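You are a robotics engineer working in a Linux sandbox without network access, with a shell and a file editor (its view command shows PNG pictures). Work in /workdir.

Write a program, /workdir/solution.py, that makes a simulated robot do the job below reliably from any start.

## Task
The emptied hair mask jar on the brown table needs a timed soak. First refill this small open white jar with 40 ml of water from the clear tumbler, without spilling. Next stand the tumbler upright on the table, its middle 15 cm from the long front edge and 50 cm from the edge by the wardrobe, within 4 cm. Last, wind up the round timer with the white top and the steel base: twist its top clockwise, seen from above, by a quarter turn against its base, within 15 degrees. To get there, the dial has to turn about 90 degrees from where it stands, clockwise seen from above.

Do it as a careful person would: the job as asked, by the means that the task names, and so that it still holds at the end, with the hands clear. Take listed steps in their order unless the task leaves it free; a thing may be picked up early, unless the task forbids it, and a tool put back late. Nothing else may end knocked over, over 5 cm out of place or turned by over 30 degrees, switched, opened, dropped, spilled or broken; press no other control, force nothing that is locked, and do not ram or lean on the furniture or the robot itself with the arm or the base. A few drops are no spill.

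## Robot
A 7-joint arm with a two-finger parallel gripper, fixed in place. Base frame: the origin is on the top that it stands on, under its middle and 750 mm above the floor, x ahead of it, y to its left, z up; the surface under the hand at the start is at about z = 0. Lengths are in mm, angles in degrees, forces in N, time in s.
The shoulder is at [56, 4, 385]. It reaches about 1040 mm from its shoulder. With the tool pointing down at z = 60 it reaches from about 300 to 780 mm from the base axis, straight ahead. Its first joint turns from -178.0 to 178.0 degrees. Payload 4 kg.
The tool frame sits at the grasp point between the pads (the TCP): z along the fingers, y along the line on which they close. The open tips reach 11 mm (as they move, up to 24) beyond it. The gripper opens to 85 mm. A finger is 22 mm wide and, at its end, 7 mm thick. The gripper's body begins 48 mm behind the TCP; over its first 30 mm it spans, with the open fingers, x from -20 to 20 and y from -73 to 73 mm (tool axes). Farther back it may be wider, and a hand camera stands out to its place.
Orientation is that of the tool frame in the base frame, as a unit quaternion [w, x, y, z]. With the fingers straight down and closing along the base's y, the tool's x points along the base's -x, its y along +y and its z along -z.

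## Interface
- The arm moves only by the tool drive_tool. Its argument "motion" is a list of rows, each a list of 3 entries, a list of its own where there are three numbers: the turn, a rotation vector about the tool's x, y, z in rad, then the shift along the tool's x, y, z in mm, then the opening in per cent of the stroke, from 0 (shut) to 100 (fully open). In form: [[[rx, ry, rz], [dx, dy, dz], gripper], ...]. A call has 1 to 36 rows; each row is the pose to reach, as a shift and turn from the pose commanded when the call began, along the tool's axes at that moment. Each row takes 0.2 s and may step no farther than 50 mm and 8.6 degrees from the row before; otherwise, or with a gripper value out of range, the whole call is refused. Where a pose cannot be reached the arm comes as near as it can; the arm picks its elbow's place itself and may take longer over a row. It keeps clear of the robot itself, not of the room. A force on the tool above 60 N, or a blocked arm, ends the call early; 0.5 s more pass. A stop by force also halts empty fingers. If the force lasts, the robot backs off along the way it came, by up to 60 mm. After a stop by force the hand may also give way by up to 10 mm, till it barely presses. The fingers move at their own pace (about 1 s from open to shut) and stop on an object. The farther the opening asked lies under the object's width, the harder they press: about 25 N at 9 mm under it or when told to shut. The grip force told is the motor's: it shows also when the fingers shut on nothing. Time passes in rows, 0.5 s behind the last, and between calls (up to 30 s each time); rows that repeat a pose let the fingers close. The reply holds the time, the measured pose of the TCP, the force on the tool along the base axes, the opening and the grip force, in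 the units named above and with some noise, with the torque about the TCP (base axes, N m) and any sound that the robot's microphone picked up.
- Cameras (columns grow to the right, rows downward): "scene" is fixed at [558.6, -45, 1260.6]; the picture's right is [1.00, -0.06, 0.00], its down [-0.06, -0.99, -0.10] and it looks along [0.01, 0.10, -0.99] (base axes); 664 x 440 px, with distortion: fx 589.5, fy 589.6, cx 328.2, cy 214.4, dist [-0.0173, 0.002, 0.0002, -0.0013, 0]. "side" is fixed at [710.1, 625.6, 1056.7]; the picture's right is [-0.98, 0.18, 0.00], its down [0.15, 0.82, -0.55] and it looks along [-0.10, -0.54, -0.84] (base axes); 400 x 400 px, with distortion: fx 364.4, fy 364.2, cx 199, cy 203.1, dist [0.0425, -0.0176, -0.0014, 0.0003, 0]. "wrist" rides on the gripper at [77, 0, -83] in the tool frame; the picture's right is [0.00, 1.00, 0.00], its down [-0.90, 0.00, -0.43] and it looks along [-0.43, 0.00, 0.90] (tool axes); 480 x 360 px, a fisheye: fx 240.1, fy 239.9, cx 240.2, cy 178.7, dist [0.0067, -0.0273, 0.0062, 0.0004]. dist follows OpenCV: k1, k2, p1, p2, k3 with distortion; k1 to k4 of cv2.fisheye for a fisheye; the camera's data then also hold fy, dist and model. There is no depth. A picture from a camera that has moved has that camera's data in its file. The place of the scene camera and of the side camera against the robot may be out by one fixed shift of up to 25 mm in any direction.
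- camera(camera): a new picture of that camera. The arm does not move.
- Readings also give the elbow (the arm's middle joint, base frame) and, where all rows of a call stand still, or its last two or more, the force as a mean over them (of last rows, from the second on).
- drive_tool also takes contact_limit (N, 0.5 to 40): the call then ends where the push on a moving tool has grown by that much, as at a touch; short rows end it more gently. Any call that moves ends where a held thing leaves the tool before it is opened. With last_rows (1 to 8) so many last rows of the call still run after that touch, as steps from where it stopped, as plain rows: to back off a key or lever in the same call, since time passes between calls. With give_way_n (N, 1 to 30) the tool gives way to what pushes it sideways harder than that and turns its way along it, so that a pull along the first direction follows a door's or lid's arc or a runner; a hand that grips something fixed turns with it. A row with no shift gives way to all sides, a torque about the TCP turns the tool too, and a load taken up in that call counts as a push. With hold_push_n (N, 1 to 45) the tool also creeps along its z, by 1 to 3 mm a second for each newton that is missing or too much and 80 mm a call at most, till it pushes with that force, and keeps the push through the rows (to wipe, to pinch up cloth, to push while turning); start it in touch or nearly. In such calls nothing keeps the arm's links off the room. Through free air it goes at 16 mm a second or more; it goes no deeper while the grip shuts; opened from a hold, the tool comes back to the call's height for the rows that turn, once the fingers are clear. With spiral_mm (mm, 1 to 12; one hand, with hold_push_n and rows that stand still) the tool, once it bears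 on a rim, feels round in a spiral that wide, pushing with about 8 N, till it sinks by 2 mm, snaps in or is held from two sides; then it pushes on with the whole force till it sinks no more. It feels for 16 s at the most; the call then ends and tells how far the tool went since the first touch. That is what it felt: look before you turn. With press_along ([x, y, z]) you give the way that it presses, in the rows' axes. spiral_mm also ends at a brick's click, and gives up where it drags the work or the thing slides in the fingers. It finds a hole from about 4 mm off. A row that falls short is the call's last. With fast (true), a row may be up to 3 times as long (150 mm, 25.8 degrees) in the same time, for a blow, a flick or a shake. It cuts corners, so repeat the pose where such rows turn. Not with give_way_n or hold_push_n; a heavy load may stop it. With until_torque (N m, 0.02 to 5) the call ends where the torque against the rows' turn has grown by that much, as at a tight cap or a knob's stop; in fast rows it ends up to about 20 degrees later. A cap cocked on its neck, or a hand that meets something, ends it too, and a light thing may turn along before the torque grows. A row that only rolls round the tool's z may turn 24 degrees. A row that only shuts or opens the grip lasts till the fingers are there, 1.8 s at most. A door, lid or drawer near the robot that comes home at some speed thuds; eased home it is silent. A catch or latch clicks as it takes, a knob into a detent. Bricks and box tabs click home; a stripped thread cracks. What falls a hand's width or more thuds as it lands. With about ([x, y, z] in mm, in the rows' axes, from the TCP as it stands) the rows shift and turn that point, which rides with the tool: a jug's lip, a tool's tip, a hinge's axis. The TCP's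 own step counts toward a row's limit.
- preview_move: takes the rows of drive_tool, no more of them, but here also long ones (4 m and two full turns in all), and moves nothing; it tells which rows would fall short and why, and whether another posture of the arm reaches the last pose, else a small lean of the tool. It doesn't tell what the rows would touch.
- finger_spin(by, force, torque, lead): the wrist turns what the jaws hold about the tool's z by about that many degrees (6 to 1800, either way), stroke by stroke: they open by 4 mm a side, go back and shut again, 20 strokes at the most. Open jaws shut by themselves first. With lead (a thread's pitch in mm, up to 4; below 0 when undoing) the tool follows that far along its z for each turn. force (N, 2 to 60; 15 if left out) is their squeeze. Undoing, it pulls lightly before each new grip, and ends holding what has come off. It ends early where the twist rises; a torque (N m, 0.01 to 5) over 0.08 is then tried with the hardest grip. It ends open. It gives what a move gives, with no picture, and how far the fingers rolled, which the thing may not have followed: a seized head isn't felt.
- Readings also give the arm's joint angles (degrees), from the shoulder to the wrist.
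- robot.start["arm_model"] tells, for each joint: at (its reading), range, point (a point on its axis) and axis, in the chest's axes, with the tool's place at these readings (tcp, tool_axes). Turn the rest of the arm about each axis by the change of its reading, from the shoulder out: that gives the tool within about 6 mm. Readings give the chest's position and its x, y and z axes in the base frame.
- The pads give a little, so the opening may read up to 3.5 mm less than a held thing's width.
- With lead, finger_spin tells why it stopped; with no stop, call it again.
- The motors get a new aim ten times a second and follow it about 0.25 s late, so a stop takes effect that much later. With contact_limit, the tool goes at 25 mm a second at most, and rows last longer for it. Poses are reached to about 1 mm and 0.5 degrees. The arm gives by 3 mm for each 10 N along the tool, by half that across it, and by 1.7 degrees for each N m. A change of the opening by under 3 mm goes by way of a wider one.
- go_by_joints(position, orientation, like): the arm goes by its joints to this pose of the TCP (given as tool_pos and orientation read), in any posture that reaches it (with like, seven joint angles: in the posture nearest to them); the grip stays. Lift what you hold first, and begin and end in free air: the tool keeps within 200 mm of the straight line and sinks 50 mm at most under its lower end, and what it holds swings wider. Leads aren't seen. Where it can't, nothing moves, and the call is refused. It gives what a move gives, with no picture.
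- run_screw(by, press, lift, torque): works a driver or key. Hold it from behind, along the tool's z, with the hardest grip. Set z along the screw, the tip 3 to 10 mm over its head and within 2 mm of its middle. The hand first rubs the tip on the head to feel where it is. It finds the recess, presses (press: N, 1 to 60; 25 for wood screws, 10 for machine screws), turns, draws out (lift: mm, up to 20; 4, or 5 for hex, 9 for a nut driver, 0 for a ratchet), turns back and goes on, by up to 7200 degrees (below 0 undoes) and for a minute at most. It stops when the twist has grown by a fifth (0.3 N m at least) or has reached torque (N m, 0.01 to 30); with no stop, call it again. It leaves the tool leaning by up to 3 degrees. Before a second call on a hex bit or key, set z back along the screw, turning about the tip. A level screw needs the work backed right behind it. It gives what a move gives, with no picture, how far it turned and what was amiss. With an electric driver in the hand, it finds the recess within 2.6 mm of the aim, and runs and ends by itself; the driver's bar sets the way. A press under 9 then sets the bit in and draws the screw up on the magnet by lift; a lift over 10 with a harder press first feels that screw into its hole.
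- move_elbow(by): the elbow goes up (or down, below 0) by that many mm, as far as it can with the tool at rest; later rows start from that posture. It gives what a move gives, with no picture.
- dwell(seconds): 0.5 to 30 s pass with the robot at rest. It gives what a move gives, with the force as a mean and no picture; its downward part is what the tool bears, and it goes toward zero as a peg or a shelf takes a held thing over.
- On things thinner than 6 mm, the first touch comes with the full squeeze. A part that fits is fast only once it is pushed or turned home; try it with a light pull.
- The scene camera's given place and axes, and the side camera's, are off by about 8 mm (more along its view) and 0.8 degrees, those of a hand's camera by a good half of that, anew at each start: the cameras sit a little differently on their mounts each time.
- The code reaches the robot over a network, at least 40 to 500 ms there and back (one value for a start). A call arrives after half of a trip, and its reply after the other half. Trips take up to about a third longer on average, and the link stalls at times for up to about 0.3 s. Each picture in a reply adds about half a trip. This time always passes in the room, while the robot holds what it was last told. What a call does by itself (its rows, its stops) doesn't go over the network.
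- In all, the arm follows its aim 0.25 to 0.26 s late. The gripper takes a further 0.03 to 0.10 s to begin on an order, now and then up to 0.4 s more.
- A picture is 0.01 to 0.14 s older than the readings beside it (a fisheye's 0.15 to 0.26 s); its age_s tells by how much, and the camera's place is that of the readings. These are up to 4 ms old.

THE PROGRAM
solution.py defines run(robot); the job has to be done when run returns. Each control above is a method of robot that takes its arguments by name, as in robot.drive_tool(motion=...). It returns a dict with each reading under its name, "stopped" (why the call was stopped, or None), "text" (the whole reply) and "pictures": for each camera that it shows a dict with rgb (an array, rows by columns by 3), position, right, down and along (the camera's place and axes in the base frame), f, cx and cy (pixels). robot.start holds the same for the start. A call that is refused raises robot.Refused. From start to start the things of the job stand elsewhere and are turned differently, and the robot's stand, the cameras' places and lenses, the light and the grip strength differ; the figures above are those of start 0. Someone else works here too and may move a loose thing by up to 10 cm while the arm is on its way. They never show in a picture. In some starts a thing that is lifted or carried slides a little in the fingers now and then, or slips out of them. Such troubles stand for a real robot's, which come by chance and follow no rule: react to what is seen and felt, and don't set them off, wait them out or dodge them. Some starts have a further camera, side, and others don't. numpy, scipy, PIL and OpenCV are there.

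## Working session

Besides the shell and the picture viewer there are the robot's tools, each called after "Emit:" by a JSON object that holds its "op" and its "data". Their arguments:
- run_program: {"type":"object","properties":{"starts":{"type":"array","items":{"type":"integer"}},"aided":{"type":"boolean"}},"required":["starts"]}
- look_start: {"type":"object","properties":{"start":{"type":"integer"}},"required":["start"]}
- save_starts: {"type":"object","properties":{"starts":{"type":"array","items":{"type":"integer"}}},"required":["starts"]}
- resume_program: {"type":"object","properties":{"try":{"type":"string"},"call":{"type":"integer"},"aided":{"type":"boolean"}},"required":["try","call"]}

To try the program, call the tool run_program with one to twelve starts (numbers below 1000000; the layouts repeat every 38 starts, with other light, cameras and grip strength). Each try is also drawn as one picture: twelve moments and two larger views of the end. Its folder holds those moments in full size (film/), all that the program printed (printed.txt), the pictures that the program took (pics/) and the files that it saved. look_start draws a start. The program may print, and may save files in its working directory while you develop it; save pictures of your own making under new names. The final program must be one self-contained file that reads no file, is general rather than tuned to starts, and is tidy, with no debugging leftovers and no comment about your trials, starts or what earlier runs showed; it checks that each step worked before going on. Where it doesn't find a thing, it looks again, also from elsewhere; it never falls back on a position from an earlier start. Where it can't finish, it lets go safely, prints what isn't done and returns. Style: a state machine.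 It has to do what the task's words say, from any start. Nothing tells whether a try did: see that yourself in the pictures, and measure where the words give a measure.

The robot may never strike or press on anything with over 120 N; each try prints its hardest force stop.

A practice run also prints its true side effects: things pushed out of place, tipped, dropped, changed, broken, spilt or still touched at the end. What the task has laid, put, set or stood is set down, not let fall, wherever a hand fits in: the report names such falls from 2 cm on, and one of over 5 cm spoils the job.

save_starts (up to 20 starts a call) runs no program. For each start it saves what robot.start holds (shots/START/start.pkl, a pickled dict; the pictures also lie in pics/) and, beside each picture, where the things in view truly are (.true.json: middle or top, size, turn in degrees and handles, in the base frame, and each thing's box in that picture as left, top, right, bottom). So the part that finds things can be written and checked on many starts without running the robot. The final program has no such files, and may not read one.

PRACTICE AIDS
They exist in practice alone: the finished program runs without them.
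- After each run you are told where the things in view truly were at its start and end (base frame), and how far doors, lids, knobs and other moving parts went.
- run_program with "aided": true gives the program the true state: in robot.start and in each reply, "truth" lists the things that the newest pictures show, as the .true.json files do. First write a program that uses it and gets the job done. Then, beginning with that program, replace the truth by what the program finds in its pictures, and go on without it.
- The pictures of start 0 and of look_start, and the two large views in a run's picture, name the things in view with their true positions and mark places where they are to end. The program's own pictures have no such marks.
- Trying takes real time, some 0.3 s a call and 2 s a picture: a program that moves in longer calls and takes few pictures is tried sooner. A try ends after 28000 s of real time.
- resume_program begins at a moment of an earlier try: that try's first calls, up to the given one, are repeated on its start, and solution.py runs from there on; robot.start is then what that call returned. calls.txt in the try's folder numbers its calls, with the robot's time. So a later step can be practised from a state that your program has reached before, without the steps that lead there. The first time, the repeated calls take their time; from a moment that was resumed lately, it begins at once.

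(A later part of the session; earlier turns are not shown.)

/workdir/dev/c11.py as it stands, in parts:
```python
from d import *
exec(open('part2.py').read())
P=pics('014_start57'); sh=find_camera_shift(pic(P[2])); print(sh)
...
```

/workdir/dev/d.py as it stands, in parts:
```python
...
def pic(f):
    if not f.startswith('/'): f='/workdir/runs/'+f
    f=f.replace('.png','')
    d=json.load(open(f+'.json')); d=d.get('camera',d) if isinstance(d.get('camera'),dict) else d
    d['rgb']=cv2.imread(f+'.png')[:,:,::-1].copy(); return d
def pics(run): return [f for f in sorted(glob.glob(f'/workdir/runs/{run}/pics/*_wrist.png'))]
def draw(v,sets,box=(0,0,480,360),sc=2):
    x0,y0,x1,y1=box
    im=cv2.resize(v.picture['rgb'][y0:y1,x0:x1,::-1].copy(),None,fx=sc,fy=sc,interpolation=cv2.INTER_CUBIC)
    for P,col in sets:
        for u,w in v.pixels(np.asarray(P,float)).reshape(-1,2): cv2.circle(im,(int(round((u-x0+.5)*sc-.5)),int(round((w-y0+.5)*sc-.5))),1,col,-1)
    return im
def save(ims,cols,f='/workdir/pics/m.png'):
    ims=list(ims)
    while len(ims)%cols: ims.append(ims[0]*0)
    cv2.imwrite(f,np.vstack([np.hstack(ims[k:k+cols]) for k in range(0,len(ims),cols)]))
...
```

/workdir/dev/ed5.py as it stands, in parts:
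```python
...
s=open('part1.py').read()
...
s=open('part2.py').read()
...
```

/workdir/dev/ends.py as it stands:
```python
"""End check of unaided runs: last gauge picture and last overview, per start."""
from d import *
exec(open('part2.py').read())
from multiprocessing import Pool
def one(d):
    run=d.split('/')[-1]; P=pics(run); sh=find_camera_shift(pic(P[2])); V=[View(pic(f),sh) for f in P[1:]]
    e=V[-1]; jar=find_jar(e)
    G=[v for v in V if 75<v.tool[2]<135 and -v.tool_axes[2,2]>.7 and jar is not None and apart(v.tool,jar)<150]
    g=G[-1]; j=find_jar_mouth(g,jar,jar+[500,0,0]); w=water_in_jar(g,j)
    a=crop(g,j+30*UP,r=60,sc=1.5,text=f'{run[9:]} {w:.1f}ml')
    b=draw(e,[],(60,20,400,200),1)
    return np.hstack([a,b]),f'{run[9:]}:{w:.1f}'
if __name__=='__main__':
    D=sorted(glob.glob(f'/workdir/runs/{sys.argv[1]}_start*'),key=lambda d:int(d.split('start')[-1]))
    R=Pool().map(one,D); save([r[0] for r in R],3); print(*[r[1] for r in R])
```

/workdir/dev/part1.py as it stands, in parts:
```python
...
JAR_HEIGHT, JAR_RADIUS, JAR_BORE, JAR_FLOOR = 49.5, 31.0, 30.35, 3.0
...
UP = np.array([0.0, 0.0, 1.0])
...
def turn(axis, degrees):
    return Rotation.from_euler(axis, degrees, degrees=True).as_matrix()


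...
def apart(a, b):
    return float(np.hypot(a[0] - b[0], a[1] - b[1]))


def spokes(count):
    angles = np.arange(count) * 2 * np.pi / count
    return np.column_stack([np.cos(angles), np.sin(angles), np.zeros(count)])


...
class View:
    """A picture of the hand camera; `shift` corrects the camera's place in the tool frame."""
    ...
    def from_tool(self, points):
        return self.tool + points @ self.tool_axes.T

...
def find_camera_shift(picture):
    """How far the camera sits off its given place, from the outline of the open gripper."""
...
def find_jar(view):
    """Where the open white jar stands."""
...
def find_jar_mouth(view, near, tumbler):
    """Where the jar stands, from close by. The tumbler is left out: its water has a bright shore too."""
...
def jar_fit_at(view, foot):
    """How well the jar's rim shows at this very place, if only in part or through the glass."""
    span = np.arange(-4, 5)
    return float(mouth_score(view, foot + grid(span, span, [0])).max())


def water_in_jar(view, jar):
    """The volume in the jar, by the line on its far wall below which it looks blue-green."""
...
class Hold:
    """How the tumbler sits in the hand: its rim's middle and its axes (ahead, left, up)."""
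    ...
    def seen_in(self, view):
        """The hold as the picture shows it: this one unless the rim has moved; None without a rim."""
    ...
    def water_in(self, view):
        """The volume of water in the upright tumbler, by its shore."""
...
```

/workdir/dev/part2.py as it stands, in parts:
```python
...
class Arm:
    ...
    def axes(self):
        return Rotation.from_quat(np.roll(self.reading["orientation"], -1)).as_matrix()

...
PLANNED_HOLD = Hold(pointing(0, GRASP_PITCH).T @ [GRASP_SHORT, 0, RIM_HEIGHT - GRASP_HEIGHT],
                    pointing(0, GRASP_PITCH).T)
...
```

Emit:
{"op": "run_program", "data": {"starts": [64,65,66,67,68,69,70,71,72,73,74,75]}}

```text
start 64: the program ran to its end; ended at 167 s after 77 calls; force stops 0; side effects: none; picture: runs/015_start64/film.png
truly, at the start (base frame, mm): tumbler middle [487.0, -21.0, 46.0], turned -78.0 degrees; hair mask jar middle [591.0, -75.0, 25.0], turned 165.0 degrees; table front strip top [510.0, -22.0, 0.0], turned 0.0 degrees; dial middle [770.0, -10.0, 103.0], turned to 0.0 degrees (shut 0.0, open 355.0); charging plug middle [405.0, 174.0, 3.0], turned -129.0 degrees; charging cable middle [523.0, 351.0, 12.0]; phone middle [297.0, 246.0, 5.0], turned -129.0 degrees; card wallet flap middle [480.0, 497.0, 119.0], turned to -0.0 degrees (shut 0.0, open 170.0); card wallet middle [480.0, 497.0, 112.0], turned 54.0 degrees; radio tuning knob middle [455.0, 431.0, 27.0], turned to 0.0 degrees (shut 0.0, open 270.0); radio volume knob middle [474.0, 457.0, 27.0], turned to 0.0 degrees (shut 0.0, open 270.0); trinket box lid middle [436.0, 543.0, 154.0], turned to -0.0 degrees (shut 0.0, open 105.0); folded notice middle [206.0, 173.0, 15.0], its own corners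 [[242.0, 90.0, 0.0], [258.0, 110.0, 57.0], [134.0, 211.0, 57.0], [117.0, 191.0, 0.0]], 53% lying open; sticker booklet cover middle [457.0, 529.0, 108.0], turned to -0.0 degrees (shut 0.0, open 180.0); sticker booklet middle [457.0, 529.0, 106.0], turned 54.0 degrees; trinket box middle [436.0, 543.0, 127.0], turned 54.0 degrees
truly, at the end (base frame, mm): tumbler middle [391.0, 2.0, 46.0], turned -88.0 degrees; hair mask jar middle [591.0, -75.0, 25.0], turned 165.0 degrees; table front strip top [510.0, -22.0, 0.0], turned 0.0 degrees; dial middle [772.0, -10.0, 103.0], turned to 88.7 degrees (shut 0.0, open 355.0); kitchen timer middle [772.0, -10.0, 72.0], turned -4.0 degrees; folded hand towel middle [770.0, -10.0, 27.0], turned 0.0 degrees
truly, parts that move: dial turns from 0 (shut) to 355 (open) degrees: 0 at the start, 0 to 90.5 on the way, 88.7 at the end; card wallet flap turns from 0 (shut) to 170 (open) degrees: -0 at the start, -0 to -0 on the way, -0 at the end; radio tuning knob turns from 0 (shut) to 270 (open) degrees: 0 at the start, 0 to 0 on the way, 0 at the end; radio volume knob turns from 0 (shut) to 270 (open) degrees: 0 at the start, 0 to 0 on the way, 0 at the end; trinket box lid turns from 0 (shut) to 105 (open) degrees: -0 at the start, -0 to -0 on the way, -0 at the end; sticker booklet cover turns from 0 (shut) to 180 (open) degrees: -0 at the start, -0 to -0 on the way, -0 at the end; orange hair clip jaw turns from 0 (shut) to 26 (open) degrees: -0 at the start, -0 to -0 on the way, -0 at the end; right arm of the glasses turns from 0 (shut) to 78 (open) degrees: -0 at the start, -0 to -0 on the way, -0 at the end
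The jar holds 40 ml; the timer is wound by 89 degrees.
The job is done.

start 65: the program ran to its end; ended at 155 s after 83 calls; force stops 0; side effects: none; picture: runs/015_start65/film.png
truly, at the start (base frame, mm): tumbler middle [514.0, 79.0, 46.0], turned -73.0 degrees; hair mask jar middle [564.0, -72.0, 25.0], turned 180.0 degrees; table front strip top [510.0, 28.0, 0.0], turned 0.0 degrees; dial middle [770.0, 40.0, 103.0], turned to 0.0 degrees (shut 0.0, open 355.0); charging plug middle [405.0, 224.0, 3.0], turned -129.0 degrees; phone middle [297.0, 296.0, 5.0], turned -129.0 degrees; folded notice middle [206.0, 223.0, 15.0], its own corners [[242.0, 140.0, 0.0], [258.0, 160.0, 57.0], [134.0, 261.0, 57.0], [117.0, 241.0, 0.0]], 53% lying open; charging cable middle [523.0, 401.0, 12.0]; kitchen timer middle [770.0, 40.0, 72.0], turned 0.0 degrees
truly, at the end (base frame, mm): tumbler middle [383.0, 51.0, 46.0], turned -92.0 degrees; hair mask jar middle [564.0, -72.0, 25.0], turned 180.0 degrees; table front strip top [510.0, 28.0, 0.0], turned 0.0 degrees; dial middle [770.0, 41.0, 103.0], turned to 92.0 degrees (shut 0.0, open 355.0); kitchen timer middle [770.0, 41.0, 72.0], turned 0.0 degrees; folded hand towel middle [770.0, 40.0, 27.0], turned 0.0 degrees
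truly, parts that move: dial turns from 0 (shut) to 355 (open) degrees: 0 at the start, 0 to 93.5 on the way, 92 at the end; trinket box lid turns from 0 (shut) to 105 (open) degrees: -0 at the start, -0 to -0 on the way, -0 at the end; card wallet flap turns from 0 (shut) to 170 (open) degrees: -0 at the start, -0 to -0 on the way, -0 at the end; sticker booklet cover turns from 0 (shut) to 180 (open) degrees: -0 at the start, -0 to -0 on the way, -0 at the end; radio tuning knob turns from 0 (shut) to 270 (open) degrees: 0 at the start, 0 to 0 on the way, 0 at the end; radio volume knob turns from 0 (shut) to 270 (open) degrees: 0 at the start, 0 to 0 on the way, 0 at the end; orange hair clip jaw turns from 0 (shut) to 26 (open) degrees: -0 at the start, -0 to -0 on the way, -0 at the end; right arm of the glasses turns from 0 (shut) to 78 (open) degrees: -0 at the start, -0 to -0 on the way, -0 at the end
The jar holds 41 ml; the timer is wound by 92 degrees.
The job is done.

start 66: the program ran to its end; ended at 142 s after 75 calls; force stops 0; side effects: none; picture: runs/015_start66/film.png
truly, at the start (base frame, mm): tumbler middle [553.0, -82.0, 46.0], turned 174.0 degrees; hair mask jar middle [545.0, 17.0, 25.0], turned -3.0 degrees; table front strip top [510.0, -22.0, 0.0], turned 0.0 degrees; dial middle [770.0, -10.0, 103.0], turned to 0.0 degrees (shut 0.0, open 355.0); kitchen timer middle [770.0, -10.0, 72.0], turned 0.0 degrees
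truly, at the end (base frame, mm): tumbler middle [396.0, -2.0, 46.0], turned -156.0 degrees; hair mask jar middle [545.0, 17.0, 25.0], turned -3.0 degrees; table front strip top [510.0, -22.0, 0.0], turned 0.0 degrees; dial middle [772.0, -11.0, 103.0], turned to 87.8 degrees (shut 0.0, open 355.0); kitchen timer middle [772.0, -11.0, 72.0], turned -5.0 degrees; folded hand towel middle [770.0, -10.0, 27.0], turned 0.0 degrees
truly, parts that move: dial turns from 0 (shut) to 355 (open) degrees: 0 at the start, 0 to 89.4 on the way, 87.8 at the end; trinket box lid turns from 0 (shut) to 105 (open) degrees: -0 at the start, -0 to -0 on the way, -0 at the end; card wallet flap turns from 0 (shut) to 170 (open) degrees: -0 at the start, -0 to -0 on the way, -0 at the end; sticker booklet cover turns from 0 (shut) to 180 (open) degrees: -0 at the start, -0 to -0 on the way, -0 at the end; radio tuning knob turns from 0 (shut) to 270 (open) degrees: 0 at the start, 0 to 0 on the way, 0 at the end; radio volume knob turns from 0 (shut) to 270 (open) degrees: 0 at the start, 0 to 0 on the way, 0 at the end; orange hair clip jaw turns from 0 (shut) to 26 (open) degrees: -0 at the start, -0 to -0 on the way, -0 at the end; pin box lid turns from 0 (shut) to 115 (open) degrees: -0 at the start, -0 to -0 on the way, -0 at the end
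The jar holds 40 ml; the timer is wound by 89 degrees.
The job is done.

start 67: the program ran to its end; ended at 159 s after 77 calls; force stops 0; side effects: none; picture: runs/015_start67/film.png
truly, at the start (base frame, mm): tumbler middle [470.0, 70.0, 46.0], turned 0.0 degrees; hair mask jar middle [502.0, -24.0, 25.0], turned 91.0 degrees; table front strip top [510.0, -22.0, 0.0], turned 0.0 degrees; dial middle [770.0, -10.0, 103.0], turned to 0.0 degrees (shut 0.0, open 355.0); card wallet flap middle [480.0, 497.0, 119.0], turned to -0.0 degrees (shut 0.0, open 170.0); card wallet middle [480.0, 497.0, 112.0], turned 54.0 degrees; trinket box lid middle [436.0, 543.0, 154.0], turned to -0.0 degrees (shut 0.0, open 105.0); sticker booklet cover middle [457.0, 529.0, 108.0], turned to -0.0 degrees (shut 0.0, open 180.0); trinket box middle [436.0, 543.0, 127.0], turned 54.0 degrees; sticker booklet middle [457.0, 529.0, 106.0], turned 54.0 degrees; charging cable middle [523.0, 351.0, 12.0]; radio tuning knob middle [455.0, 431.0, 27.0], turned to 0.0 degrees (shut 0.0, open 270.0); charging plug middle [405.0, 174.0, 3.0], turned -129.0 degrees; radio volume knob middle [474.0, 457.0, 27.0], turned to 0.0 degrees (shut 0.0, open 270.0); hand towel middle [458.0, 560.0, 89.0], its own corners [[560.0, 594.0, 85.0], [451.0, 455.0, 81.0], [470.0, 447.0, 93.0], [572.0, 568.0, 65.0]], 20% lying open; phone middle [297.0, 246.0, 5.0], turned -129.0 degrees
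truly, at the end (base frame, mm): tumbler middle [383.0, 3.0, 46.0], turned -34.0 degrees; hair mask jar middle [502.0, -24.0, 25.0], turned 91.0 degrees; table front strip top [510.0, -22.0, 0.0], turned 0.0 degrees; dial middle [770.0, -9.0, 103.0], turned to 91.9 degrees (shut 0.0, open 355.0); kitchen timer middle [770.0, -9.0, 72.0], turned 0.0 degrees; folded hand towel middle [770.0, -10.0, 27.0], turned 0.0 degrees
truly, parts that move: dial turns from 0 (shut) to 355 (open) degrees: 0 at the start, 0 to 93.6 on the way, 91.9 at the end; card wallet flap turns from 0 (shut) to 170 (open) degrees: -0 at the start, -0 to -0 on the way, -0 at the end; trinket box lid turns from 0 (shut) to 105 (open) degrees: -0 at the start, -0 to -0 on the way, -0 at the end; sticker booklet cover turns from 0 (shut) to 180 (open) degrees: -0 at the start, -0 to -0 on the way, -0 at the end; radio tuning knob turns from 0 (shut) to 270 (open) degrees: 0 at the start, 0 to 0 on the way, 0 at the end; radio volume knob turns from 0 (shut) to 270 (open) degrees: 0 at the start, 0 to 0 on the way, 0 at the end; orange hair clip jaw turns from 0 (shut) to 26 (open) degrees: -0 at the start, -0 to -0 on the way, -0 at the end; right arm of the glasses turns from 0 (shut) to 78 (open) degrees: -0 at the start, -0 to -0 on the way, -0 at the end
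The jar holds 40 ml; the timer is wound by 94 degrees.
The job is done.

start 68: the program ran to its end; ended at 151 s after 75 calls; force stops 0; side effects: none; picture: runs/015_start68/film.png
truly, at the start (base frame, mm): tumbler middle [472.0, 26.0, 46.0], turned -110.0 degrees; hair mask jar middle [591.0, 41.0, 25.0], turned -20.0 degrees; table front strip top [510.0, -22.0, 0.0], turned 0.0 degrees; dial middle [770.0, -10.0, 103.0], turned to 0.0 degrees (shut 0.0, open 355.0); charging plug middle [405.0, 174.0, 3.0], turned -129.0 degrees; charging cable middle [523.0, 351.0, 12.0]; card wallet flap middle [480.0, 497.0, 119.0], turned to -0.0 degrees (shut 0.0, open 170.0); orange hair clip jaw middle [687.0, 289.0, 8.0], turned to -0.0 degrees (shut 0.0, open 26.0); card wallet middle [480.0, 497.0, 112.0], turned 54.0 degrees; radio tuning knob middle [455.0, 431.0, 27.0], turned to 0.0 degrees (shut 0.0, open 270.0); phone middle [297.0, 246.0, 5.0], turned -129.0 degrees; dressing comb middle [728.0, 220.0, 3.0], turned 71.0 degrees; radio volume knob middle [474.0, 457.0, 27.0], turned to 0.0 degrees (shut 0.0, open 270.0); trinket box lid middle [436.0, 543.0, 154.0], turned to -0.0 degrees (shut 0.0, open 105.0); sticker booklet cover middle [457.0, 529.0, 108.0], turned to -0.0 degrees (shut 0.0, open 180.0); sticker booklet middle [457.0, 529.0, 106.0], turned 54.0 degrees
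truly, at the end (base frame, mm): tumbler middle [392.0, -2.0, 46.0], turned -106.0 degrees; hair mask jar middle [591.0, 41.0, 25.0], turned -19.0 degrees; table front strip top [510.0, -22.0, 0.0], turned 0.0 degrees; dial middle [770.0, -10.0, 103.0], turned to 91.7 degrees (shut 0.0, open 355.0); kitchen timer middle [770.0, -10.0, 72.0], turned -1.0 degrees; folded hand towel middle [770.0, -10.0, 27.0], turned 0.0 degrees
truly, parts that move: dial turns from 0 (shut) to 355 (open) degrees: 0 at the start, 0 to 93.3 on the way, 91.7 at the end; card wallet flap turns from 0 (shut) to 170 (open) degrees: -0 at the start, -0 to -0 on the way, -0 at the end; orange hair clip jaw turns from 0 (shut) to 26 (open) degrees: -0 at the start, -0 to -0 on the way, -0 at the end; radio tuning knob turns from 0 (shut) to 270 (open) degrees: 0 at the start, 0 to 0 on the way, 0 at the end; radio volume knob turns from 0 (shut) to 270 (open) degrees: 0 at the start, 0 to 0 on the way, 0 at the end; trinket box lid turns from 0 (shut) to 105 (open) degrees: -0 at the start, -0 to -0 on the way, -0 at the end; sticker booklet cover turns from 0 (shut) to 180 (open) degrees: -0 at the start, -0 to -0 on the way, -0 at the end; pin box lid turns from 0 (shut) to 115 (open) degrees: -0 at the start, -0 to -0 on the way, -0 at the end
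The jar holds 41 ml; the timer is wound by 93 degrees.
The job is done.

start 69: the program ran to its end; ended at 158 s after 83 calls; force stops 0; side effects: none; picture: runs/015_start69/film.png
truly, at the start (base frame, mm): tumbler middle [456.0, 72.0, 46.0], turned 147.0 degrees; hair mask jar middle [527.0, -68.0, 25.0], turned -109.0 degrees; table front strip top [510.0, 28.0, 0.0], turned 0.0 degrees; dial middle [770.0, 40.0, 103.0], turned to 0.0 degrees (shut 0.0, open 355.0); kitchen timer middle [770.0, 40.0, 72.0], turned 0.0 degrees; folded hand towel middle [770.0, 40.0, 27.0], turned 0.0 degrees; charging plug middle [405.0, 224.0, 3.0], turned -129.0 degrees
truly, at the end (base frame, mm): tumbler middle [383.0, 54.0, 46.0], turned 126.0 degrees; hair mask jar middle [527.0, -68.0, 25.0], turned -109.0 degrees; table front strip top [510.0, 28.0, 0.0], turned 0.0 degrees; dial middle [771.0, 41.0, 103.0], turned to 93.1 degrees (shut 0.0, open 355.0); kitchen timer middle [771.0, 41.0, 72.0], turned 1.0 degrees; folded hand towel middle [770.0, 40.0, 27.0], turned 0.0 degrees
truly, parts that move: dial turns from 0 (shut) to 355 (open) degrees: 0 at the start, 0 to 94.9 on the way, 93.1 at the end; trinket box lid turns from 0 (shut) to 105 (open) degrees: -0 at the start, -0 to -0 on the way, -0 at the end; card wallet flap turns from 0 (shut) to 170 (open) degrees: -0 at the start, -0 to -0 on the way, -0 at the end; sticker booklet cover turns from 0 (shut) to 180 (open) degrees: -0 at the start, -0 to -0 on the way, -0 at the end; radio tuning knob turns from 0 (shut) to 270 (open) degrees: 0 at the start, 0 to 0 on the way, 0 at the end; radio volume knob turns from 0 (shut) to 270 (open) degrees: 0 at the start, 0 to 0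 on the way, 0 at the end; orange hair clip jaw turns from 0 (shut) to 26 (open) degrees: -0 at the start, -0 to -0 on the way, -0 at the end; pin box lid turns from 0 (shut) to 115 (open) degrees: -0 at the start, -0 to -0 on the way, -0 at the end
The jar holds 40 ml; the timer is wound by 94 degrees.
The job is done.

start 70: the program ran to its end; ended at 161 s after 85 calls; force stops 0; side effects: none; picture: runs/015_start70/film.png
truly, at the start (base frame, mm): tumbler middle [470.0, 70.0, 46.0], turned 0.0 degrees; hair mask jar middle [513.0, -27.0, 25.0], turned -95.0 degrees; table front strip top [510.0, -22.0, 0.0], turned 0.0 degrees; dial middle [770.0, -10.0, 103.0], turned to 0.0 degrees (shut 0.0, open 355.0); trinket box lid middle [436.0, 543.0, 154.0], turned to -0.0 degrees (shut 0.0, open 105.0); card wallet flap middle [480.0, 497.0, 119.0], turned to -0.0 degrees (shut 0.0, open 170.0); card wallet middle [480.0, 497.0, 112.0], turned 54.0 degrees; trinket box middle [436.0, 543.0, 127.0], turned 54.0 degrees; sticker booklet cover middle [457.0, 529.0, 108.0], turned to -0.0 degrees (shut 0.0, open 180.0); radio tuning knob middle [455.0, 431.0, 27.0], turned to 0.0 degrees (shut 0.0, open 270.0); hand towel middle [458.0, 560.0, 89.0], its own corners [[560.0, 594.0, 85.0], [451.0, 455.0, 81.0], [470.0, 447.0, 93.0], [572.0, 568.0, 65.0]], 20% lying open; charging cable middle [523.0, 351.0, 12.0]; radio volume knob middle [474.0, 457.0, 27.0], turned to 0.0 degrees (shut 0.0, open 270.0); phone middle [297.0, 246.0, 5.0], turned -129.0 degrees; charging plug middle [405.0, 174.0, 3.0], turned -129.0 degrees; radio middle [450.0, 533.0, 37.0], turned 55.0 degrees
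truly, at the end (base frame, mm): tumbler middle [391.0, -2.0, 46.0], turned -33.0 degrees; hair mask jar middle [513.0, -27.0, 25.0], turned -95.0 degrees; table front strip top [510.0, -22.0, 0.0], turned 0.0 degrees; dial middle [770.0, -10.0, 103.0], turned to 91.7 degrees (shut 0.0, open 355.0); kitchen timer middle [770.0, -10.0, 72.0], turned -1.0 degrees; folded hand towel middle [770.0, -10.0, 27.0], turned 0.0 degrees
truly, parts that move: dial turns from 0 (shut) to 355 (open) degrees: 0 at the start, 0 to 93.6 on the way, 91.7 at the end; trinket box lid turns from 0 (shut) to 105 (open) degrees: -0 at the start, -0 to -0 on the way, -0 at the end; card wallet flap turns from 0 (shut) to 170 (open) degrees: -0 at the start, -0 to -0 on the way, -0 at the end; sticker booklet cover turns from 0 (shut) to 180 (open) degrees: -0 at the start, -0 to -0 on the way, -0 at the end; radio tuning knob turns from 0 (shut) to 270 (open) degrees: 0 at the start, 0 to 0 on the way, 0 at the end; radio volume knob turns from 0 (shut) to 270 (open) degrees: 0 at the start, 0 to 0 on the way, 0 at the end; orange hair clip jaw turns from 0 (shut) to 26 (open) degrees: -0 at the start, -0 to -0 on the way, -0 at the end; right arm of the glasses turns from 0 (shut) to 78 (open) degrees: -0 at the start, -0 to -0 on the way, -0 at the end
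The jar holds 44 ml; the timer is wound by 92 degrees.
The job is done.

start 71: the program ran to its end; ended at 159 s after 77 calls; force stops 0; side effects: none; picture: runs/015_start71/film.png
truly, at the start (base frame, mm): tumbler middle [502.0, 65.0, 46.0], turned 163.0 degrees; hair mask jar middle [492.0, -33.0, 25.0], turned 99.0 degrees; table front strip top [510.0, -22.0, 0.0], turned 0.0 degrees; dial middle [770.0, -10.0, 103.0], turned to 0.0 degrees (shut 0.0, open 355.0); kitchen timer middle [770.0, -10.0, 72.0], turned 0.0 degrees; folded hand towel middle [770.0, -10.0, 27.0], turned 0.0 degrees; charging plug middle [405.0, 174.0, 3.0], turned -129.0 degrees
truly, at the end (base frame, mm): tumbler middle [390.0, 2.0, 46.0], turned 134.0 degrees; hair mask jar middle [492.0, -33.0, 25.0], turned 99.0 degrees; table front strip top [510.0, -22.0, 0.0], turned 0.0 degrees; dial middle [772.0, -10.0, 103.0], turned to 89.2 degrees (shut 0.0, open 355.0); kitchen timer middle [772.0, -10.0, 72.0], turned -3.0 degrees; folded hand towel middle [770.0, -10.0, 27.0], turned 0.0 degrees
truly, parts that move: dial turns from 0 (shut) to 355 (open) degrees: 0 at the start, 0 to 91.1 on the way, 89.2 at the end; card wallet flap turns from 0 (shut) to 170 (open) degrees: -0 at the start, -0 to -0 on the way, -0 at the end; sticker booklet cover turns from 0 (shut) to 180 (open) degrees: -0 at the start, -0 to -0 on the way, -0 at the end; radio tuning knob turns from 0 (shut) to 270 (open) degrees: 0 at the start, 0 to 0 on the way, 0 at the end; radio volume knob turns from 0 (shut) to 270 (open) degrees: 0 at the start, 0 to 0 on the way, 0 at the end; trinket box lid turns from 0 (shut) to 105 (open) degrees: -0 at the start, -0 to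 -0 on the way, -0 at the end; orange hair clip jaw turns from 0 (shut) to 26 (open) degrees: -0 at the start, -0 to -0 on the way, -0 at the end; pin box lid turns from 0 (shut) to 115 (open) degrees: -0 at the start, -0 to -0 on the way, -0 at the end
The jar holds 39 ml; the timer is wound by 91 degrees.
The job is done.

start 72: the program ran to its end; ended at 373 s after 191 calls; force stops 0; side effects: none; picture: runs/015_start72/film.png
truly, at the start (base frame, mm): tumbler middle [515.0, 50.0, 46.0], turned -43.0 degrees; hair mask jar middle [470.0, -118.0, 25.0], turned 107.0 degrees; table front strip top [510.0, -22.0, 0.0], turned 0.0 degrees; dial middle [770.0, -10.0, 103.0], turned to 0.0 degrees (shut 0.0, open 355.0)
truly, at the end (base frame, mm): tumbler middle [392.0, 0.0, 46.0], turned -86.0 degrees; hair mask jar middle [468.0, -88.0, 25.0], turned 109.0 degrees; table front strip top [510.0, -22.0, 0.0], turned 0.0 degrees; dial middle [770.0, -10.0, 103.0], turned to 91.0 degrees (shut 0.0, open 355.0); kitchen timer middle [770.0, -10.0, 72.0], turned -1.0 degrees; folded hand towel middle [770.0, -10.0, 27.0], turned 0.0 degrees
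truly, parts that move: dial turns from 0 (shut) to 355 (open) degrees: 0 at the start, 0 to 92.6 on the way, 91 at the end; trinket box lid turns from 0 (shut) to 105 (open) degrees: -0 at the start, -0 to -0 on the way, -0 at the end; card wallet flap turns from 0 (shut) to 170 (open) degrees: -0 at the start, -0 to -0 on the way, -0 at the end; sticker booklet cover turns from 0 (shut) to 180 (open) degrees: -0 at the start, -0 to -0 on the way, -0 at the end; radio tuning knob turns from 0 (shut) to 270 (open) degrees: 0 at the start, 0 to 0 on the way, 0 at the end; radio volume knob turns from 0 (shut) to 270 (open) degrees: 0 at the start, 0 to 0 on the way, 0 at the end; orange hair clip jaw turns from 0 (shut) to 26 (open) degrees: -0 at the start, -0 to -0 on the way, -0 at the end; right arm of the glasses turns from 0 (shut) to 78 (open) degrees: -0 at the start, -0 to -0 on the way, -0 at the end
grasp_tumbler: the tumbler didn't come up with the hand
carry_to_jar: a move was stopped: stopped in row 7: the force on the tool changed by as much as was asked; the commanded pose now lies on the row's line, as far along as the tool got
carry_to_jar: a move was stopped: stopped in row 6: the force on the tool changed by as much as was asked; the commanded pose now lies on the row's line, as far along as the tool got
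grasp_tumbler: the tumbler didn't come up with the hand
The jar holds 40 ml; the timer is wound by 91 degrees.
The job is done.

start 73: the program ran to its end; ended at 167 s after 77 calls; force stops 0; side effects: none; picture: runs/015_start73/film.png
truly, at the start (base frame, mm): tumbler middle [489.0, 55.0, 46.0], turned -112.0 degrees; hair mask jar middle [556.0, -74.0, 25.0], turned -45.0 degrees; table front strip top [510.0, -22.0, 0.0], turned 0.0 degrees; dial middle [770.0, -10.0, 103.0], turned to 0.0 degrees (shut 0.0, open 355.0)
truly, at the end (base frame, mm): tumbler middle [382.0, 1.0, 46.0], turned -141.0 degrees; hair mask jar middle [556.0, -74.0, 25.0], turned -45.0 degrees; table front strip top [510.0, -22.0, 0.0], turned 0.0 degrees; dial middle [772.0, -10.0, 103.0], turned to 90.0 degrees (shut 0.0, open 355.0); kitchen timer middle [772.0, -10.0, 72.0], turned -2.0 degrees; folded hand towel middle [770.0, -10.0, 27.0], turned 0.0 degrees
truly, parts that move: dial turns from 0 (shut) to 355 (open) degrees: 0 at the start, 0 to 91.7 on the way, 90 at the end; trinket box lid turns from 0 (shut) to 105 (open) degrees: -0 at the start, -0 to -0 on the way, -0 at the end; card wallet flap turns from 0 (shut) to 170 (open) degrees: -0 at the start, -0 to -0 on the way, -0 at the end; sticker booklet cover turns from 0 (shut) to 180 (open) degrees: -0 at the start, -0 to -0 on the way, -0 at the end; radio tuning knob turns from 0 (shut) to 270 (open) degrees: 0 at the start, 0 to 0 on the way, 0 at the end; radio volume knob turns from 0 (shut) to 270 (open) degrees: 0 at the start, 0 to 0 on the way, 0 at the end; orange hair clip jaw turns from 0 (shut) to 26 (open) degrees: -0 at the start, -0 to -0 on the way, -0 at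 the end; pin box lid turns from 0 (shut) to 115 (open) degrees: -0 at the start, -0 to -0 on the way, -0 at the end
The jar holds 39 ml; the timer is wound by 90 degrees.
The job is done.

start 74: the program ran to its end; ended at 210 s after 114 calls; force stops 0; side effects: none; picture: runs/015_start74/film.png
truly, at the start (base frame, mm): tumbler middle [478.0, 47.0, 46.0], turned 81.0 degrees; hair mask jar middle [578.0, -34.0, 25.0], turned 76.0 degrees; table front strip top [510.0, -22.0, 0.0], turned 0.0 degrees; dial middle [770.0, -10.0, 103.0], turned to 0.0 degrees (shut 0.0, open 355.0); card wallet flap middle [480.0, 497.0, 119.0], turned to -0.0 degrees (shut 0.0, open 170.0); card wallet middle [480.0, 497.0, 112.0], turned 54.0 degrees; trinket box lid middle [436.0, 543.0, 154.0], turned to -0.0 degrees (shut 0.0, open 105.0); trinket box middle [436.0, 543.0, 127.0], turned 54.0 degrees; sticker booklet cover middle [457.0, 529.0, 108.0], turned to -0.0 degrees (shut 0.0, open 180.0); sticker booklet middle [457.0, 529.0, 106.0], turned 54.0 degrees; charging cable middle [523.0, 351.0, 12.0]; radio tuning knob middle [455.0, 431.0, 27.0], turned to 0.0 degrees (shut 0.0, open 270.0); radio volume knob middle [474.0, 457.0, 27.0], turned to 0.0 degrees (shut 0.0, open 270.0); hand towel middle [458.0, 560.0, 89.0], its own corners [[560.0, 594.0, 85.0], [451.0, 455.0, 81.0], [470.0, 447.0, 93.0], [572.0, 568.0, 65.0]], 20% lying open; charging plug middle [405.0, 174.0, 3.0], turned -129.0 degrees; phone middle [297.0, 246.0, 5.0], turned -129.0 degrees
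truly, at the end (base frame, mm): tumbler middle [380.0, 1.0, 46.0], turned 42.0 degrees; hair mask jar middle [578.0, -34.0, 25.0], turned 76.0 degrees; table front strip top [510.0, -22.0, 0.0], turned 0.0 degrees; dial middle [771.0, -9.0, 103.0], turned to 90.2 degrees (shut 0.0, open 355.0); kitchen timer middle [771.0, -9.0, 72.0], turned -2.0 degrees; folded hand towel middle [770.0, -10.0, 27.0], turned 0.0 degrees
truly, parts that move: dial turns from 0 (shut) to 355 (open) degrees: 0 at the start, 0 to 91.7 on the way, 90.2 at the end; card wallet flap turns from 0 (shut) to 170 (open) degrees: -0 at the start, -0 to -0 on the way, -0 at the end; trinket box lid turns from 0 (shut) to 105 (open) degrees: -0 at the start, -0 to -0 on the way, -0 at the end; sticker booklet cover turns from 0 (shut) to 180 (open) degrees: -0 at the start, -0 to -0 on the way, -0 at the end; radio tuning knob turns from 0 (shut) to 270 (open) degrees: 0 at the start, 0 to 0 on the way, 0 at the end; radio volume knob turns from 0 (shut) to 270 (open) degrees: 0 at the start, 0 to 0 on the way, 0 at the end; orange hair clip jaw turns from 0 (shut) to 26 (open) degrees: -0 at the start, -0 to -0 on the way, -0 at the end; right arm of the glasses turns from 0 (shut) to 78 (open) degrees: -0 at the start, -0 to -0 on the way, -0 at the end
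carry_to_jar: a move was stopped: stopped in row 5: the force on the tool changed by as much as was asked; the commanded pose now lies on the row's line, as far along as the tool got
The jar holds 42 ml; the timer is wound by 91 degrees.
The job is done.

start 75: the program ran to its end; ended at 150 s after 77 calls; force stops 0; side effects: none; picture: runs/015_start75/film.png
truly, at the start (base frame, mm): tumbler middle [470.0, 70.0, 46.0], turned 0.0 degrees; hair mask jar middle [500.0, -31.0, 25.0], turned -133.0 degrees; table front strip top [510.0, -22.0, 0.0], turned 0.0 degrees; dial middle [770.0, -10.0, 103.0], turned to 0.0 degrees (shut 0.0, open 355.0); kitchen timer middle [770.0, -10.0, 72.0], turned 0.0 degrees; charging plug middle [405.0, 174.0, 3.0], turned -129.0 degrees; folded hand towel middle [770.0, -10.0, 27.0], turned 0.0 degrees; dressing comb middle [728.0, 220.0, 3.0], turned 71.0 degrees; orange hair clip jaw middle [687.0, 289.0, 8.0], turned to -0.0 degrees (shut 0.0, open 26.0); charging cable middle [523.0, 351.0, 12.0]; phone middle [297.0, 246.0, 5.0], turned -129.0 degrees
truly, at the end (base frame, mm): tumbler middle [388.0, 2.0, 46.0], turned -31.0 degrees; hair mask jar middle [500.0, -31.0, 25.0], turned -133.0 degrees; table front strip top [510.0, -22.0, 0.0], turned 0.0 degrees; dial middle [771.0, -10.0, 103.0], turned to 91.6 degrees (shut 0.0, open 355.0); kitchen timer middle [771.0, -10.0, 72.0], turned -1.0 degrees; folded hand towel middle [770.0, -10.0, 27.0], turned 0.0 degrees
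truly, parts that move: dial turns from 0 (shut) to 355 (open) degrees: 0 at the start, 0 to 93.4 on the way, 91.6 at the end; orange hair clip jaw turns from 0 (shut) to 26 (open) degrees: -0 at the start, -0 to -0 on the way, -0 at the end; card wallet flap turns from 0 (shut) to 170 (open) degrees: -0 at the start, -0 to -0 on the way, -0 at the end; sticker booklet cover turns from 0 (shut) to 180 (open) degrees: -0 at the start, -0 to -0 on the way, -0 at the end; radio tuning knob turns from 0 (shut) to 270 (open) degrees: 0 at the start, 0 to 0 on the way, 0 at the end; radio volume knob turns from 0 (shut) to 270 (open) degrees: 0 at the start, 0 to 0 on the way, 0 at the end; trinket box lid turns from 0 (shut) to 105 (open) degrees: -0 at the start, -0 to -0 on the way, -0 at the end; right arm of the glasses turns from 0 (shut) to 78 (open) degrees: -0 at the start, -0 to -0 on the way, -0 at the end
The jar holds 40 ml; the timer is wound by 92 degrees.
The job is done.
```

```bash
cd /workdir/dev; cat > c13.py <<'E'
from d import *
exec(open('part2.py').read())
run=sys.argv[1]; a,b=map(int,sys.argv[2:4]); J=np.array([*map(float,sys.argv[4:6]),0])
P=pics(run); sh=find_camera_shift(pic(P[2])); print(sh); ims=[]
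C=[l.split() for l in open(f'/workdir/runs/{run}/calls.txt') if 'camera' in l]
for f,c in list(zip(P[1:],C))[a:b]:
    v=View(pic(f),sh); left=-v.tool_axes[:,1]; h=np.degrees(np.arctan2(-left[0],left[1]))
    print(c[0],c[1],'tool',v.tool.round(),'h',h.round(),'pitch',np.degrees(np.arcsin(-v.tool_axes[2,2])).round(),'fit',round(jar_fit_at(v,J),2))
    im=cv2.resize(draw(v,[(J+JAR_HEIGHT*UP+JAR_RADIUS*spokes(20),(0,0,255))],sc=1),None,fx=.65,fy=.65,interpolation=cv2.INTER_AREA); cv2.putText(im,c[0],(3,14),0,.5,(0,255,255),1); ims.append(im)
save(ims,5)
E
python c13.py 015_start72 3 28 470 -118
```

```text
[-4.   -2.38  9.  ]
13 34.7 tool [482. 109.  49.] h -60.0 pitch 20.0 fit 0.54
18 42.4 tool [513.  54.  48.] h -60.0 pitch 20.0 fit 0.65
22 48.3 tool [510.  54.  64.] h -60.0 pitch 20.0 fit 0.67
34 70.8 tool [ 539. -234.  261.] h 80.0 pitch 50.0 fit 0.75
38 83.7 tool [479. 114. 145.] h -60.0 pitch 20.0 fit 0.54
41 89.8 tool [479. 113.  48.] h -60.0 pitch 20.0 fit 0.55
46 97.4 tool [510.  55.  47.] h -60.0 pitch 20.0 fit 0.62
51 105.9 tool [494.  12.  63.] h -80.0 pitch 20.0 fit 0.63
63 128.1 tool [520. -90. 300.] h 65.0 pitch 60.0 fit 0.64
67 140.4 tool [473.  73. 143.] h -70.0 pitch 20.0 fit 0.53
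70 146.5 tool [471.  74.  50.] h -70.0 pitch 20.0 fit 0.37
75 154.2 tool [493.  11.  48.] h -70.0 pitch 20.0 fit 0.53
80 161.4 tool [487.  -9.  63.] h -84.0 pitch 20.0 fit 0.49
92 183.4 tool [ 441. -189.  251.] h 60.0 pitch 52.0 fit -0.01
96 195.8 tool [469.  53. 143.] h -75.0 pitch 20.0 fit 0.06
99 202.0 tool [467.  55.  51.] h -75.0 pitch 20.0 fit 0.02
104 209.7 tool [487.  -8.  46.] h -75.0 pitch 20.0 fit 0.05
108 215.3 tool [487.  -8.  62.] h -75.0 pitch 20.0 fit 0.06
120 239.1 tool [ 591. -137.  290.] h 85.0 pitch 62.0 fit 0.1
124 251.2 tool [477.  73. 144.] h -70.0 pitch 20.0 fit 0.02
127 257.4 tool [474.  71.  48.] h -70.0 pitch 20.0 fit -0.0
132 265.2 tool [499.  10.  50.] h -70.0 pitch 20.0 fit 0.09
137 272.3 tool [471.   7.  64.] h -90.0 pitch 20.0 fit 0.08
140 277.7 tool [469.  24.  90.] h -90.0 pitch 59.0 fit 0.02
143 282.8 tool [467. -31.  91.] h -90.0 pitch 74.0 fit 0.06
```

View /workdir/pics/m.png

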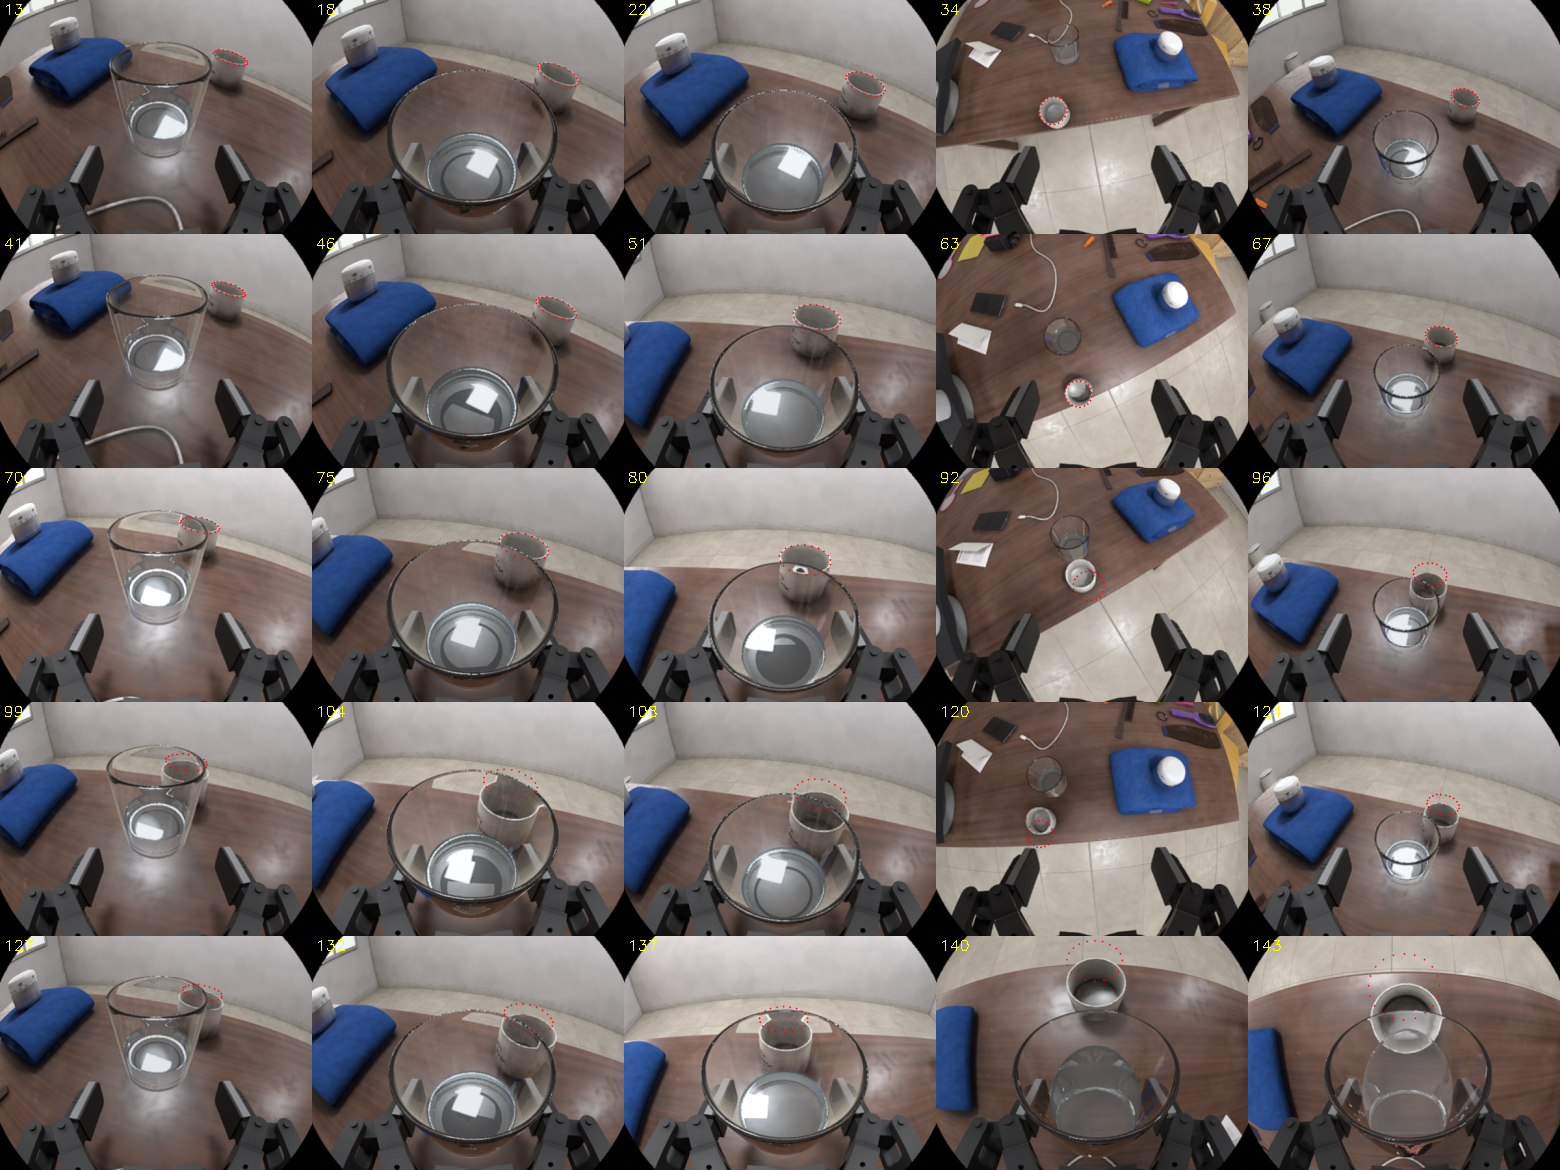

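```bash
cd /workdir/dev; cat > c14.py <<'E'
"""Replay holds and gauge readings of unaided runs."""
from d import *
exec(open('part2.py').read())
from multiprocessing import Pool
def one(d):
    run=d.split('/')[-1]; P=pics(run); sh=find_camera_shift(pic(P[2])); V=[View(pic(f),sh) for f in P[1:]]
    pit=[np.degrees(np.arcsin(np.clip(-v.tool_axes[2,2],-1,1))) for v in V]
    jar=find_jar(V[-1]); G=[i for i,v in enumerate(V) if 75<v.tool[2]<135 and pit[i]>45 and apart(v.tool,jar)<150]
    i0=max(i for i in range(G[-1]) if V[i].tool[2]<55)
    v=V[i0]; left=-v.tool_axes[:,1]; h=np.degrees(np.arctan2(-left[0],left[1]))
    up=v.tool_axes.T@turn('z',h); s=Hold(PLANNED_HOLD.rim,up).seen_in(v); H=H0=Hold(s.rim,up,s.outline)
    tip=lambda a,b:Rotation.from_matrix(a.axes.T@b.axes).as_euler('xyz',degrees=True)[1]
    out=[run[9:],'V0 %.0f'%H.water_in(v),'fit %.1f'%tip(H0,s)]
    for i in range(i0+1,G[-1]+1):
        v=V[i]; N=H.seen_in(v)
        if N is not H: out.append('slid(%.0f,%.1f)'%(np.linalg.norm(N.rim-H.rim),tip(H,N)))
        H=N; tilt=np.degrees(np.arccos(min(1,(v.tool_axes@H.axes)[2,2])))
        if i in G:
            j=find_jar_mouth(v,jar,jar+[500,0,0])
            out.append('%.1f'%water_in_jar(v,j) if j is not None and apart(v.from_tool(H.rim),jar)>50 else '[%.0f]'%tilt)
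    return ' '.join(out)
if __name__=='__main__':
    D=sorted(glob.glob(f'/workdir/runs/{sys.argv[1]}_start*'),key=lambda d:int(d.split('start')[-1]))
    print(*Pool().map(one,D),sep='\n')
E
python c14.py '01[345]'
```

```text
40 V0 89 fit -1.2 0.0 [55] 30.4 [61] 41.4
41 V0 92 fit -2.6 0.0 [53] 26.3 [59] 38.5
42 V0 86 fit 0.8 0.0 [54] 26.9 [60] 41.4
43 V0 90 fit -0.9 0.0 [54] 24.6 [59] 38.8
44 V0 90 fit -0.1 0.0 [54] 25.2 [59] 39.4
45 V0 87 fit -0.2 0.0 [54] 27.2 [60] 42.2
46 V0 85 fit -1.9 0.0 [55] 28.4 [61] 41.1
47 V0 87 fit 0.1 0.0 [54] 27.2 [60] 39.6
48 V0 90 fit -1.2 0.0 [54] 25.2 [59] 39.1
49 V0 85 fit -0.2 0.0 [54] 28.4 [61] 40.8
50 V0 85 fit -0.3 0.0 [55] 29.2 [61] 41.4
51 V0 86 fit -1.0 0.0 [54] 29.5 [61] 40.2
52 V0 89 fit -0.7 0.0 [54] 24.0 [59] 39.4
53 V0 87 fit -2.1 0.0 [54] 26.9 [60] 42.2
54 V0 87 fit 0.1 0.0 [54] 28.4 [60] 39.9
55 V0 86 fit 0.1 0.0 slid(1,-0.2) [54] 0.0 [55] 30.4 [61] 37.3
56 V0 87 fit -0.2 0.0 [55] 28.1 [60] 41.4
57 V0 91 fit -1.2 0.0 [54] 26.3 [59] 37.6
58 V0 86 fit -1.1 0.0 [55] 27.8 [60] 40.2
59 V0 88 fit 0.4 0.0 slid(1,-0.3) [54] 0.0 [54] 26.0 [59] 39.1
60 V0 87 fit 0.1 0.0 [54] 27.5 [60] 29.8 [60] 38.2
61 V0 89 fit -0.8 0.0 [54] 25.8 [59] 40.2
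62 V0 88 fit 0.0 0.0 [54] 27.2 [60] 40.2
63 V0 89 fit -0.5 slid(3,1.7) 0.0 slid(3,-4.5) [50] 0.0 [54] 29.5 [60] 39.4
64 V0 89 fit 0.3 slid(2,1.5) 0.0 [54] 20.0 [57] 39.6
65 V0 84 fit -2.2 slid(1,0.7) 0.0 slid(2,-4.3) [51] 0.0 [55] 27.8 [61] 40.5
66 V0 85 fit -0.5 0.0 [55] 29.5 [61] 39.6
67 V0 87 fit -1.0 0.0 [54] 26.9 [60] 39.9
68 V0 82 fit 1.1 0.0 [55] 30.1 [62] 40.8
69 V0 89 fit -1.4 0.0 slid(3,-2.7) [51] 0.0 [54] slid(1,-1.5) 29.8 [61] 40.5
70 V0 85 fit -0.5 0.0 [55] 30.4 [62] slid(1,-4.1) 33.0 [62] 43.7
71 V0 88 fit -0.4 0.0 [54] 28.1 [60] 39.4
72 V0 88 fit -0.3 0.0 [54] 25.8 [59] 39.6
73 V0 88 fit -3.0 slid(1,1.3) 0.0 [54] 21.1 [59] 39.4
74 V0 82 fit 2.8 slid(3,1.0) 0.0 [56] slid(1,-3.4) 23.2 [60] 35.6 [63] 42.0
75 V0 88 fit -0.2 0.0 [54] 28.6 [60] 39.9
```

```bash
cd /workdir/dev; python ends.py 015
```

```text
64:39.6 65:40.5 66:39.6 67:39.9 68:40.8 69:40.5 70:43.7 71:39.4 72:39.6 73:39.4 74:42.0 75:39.9
```

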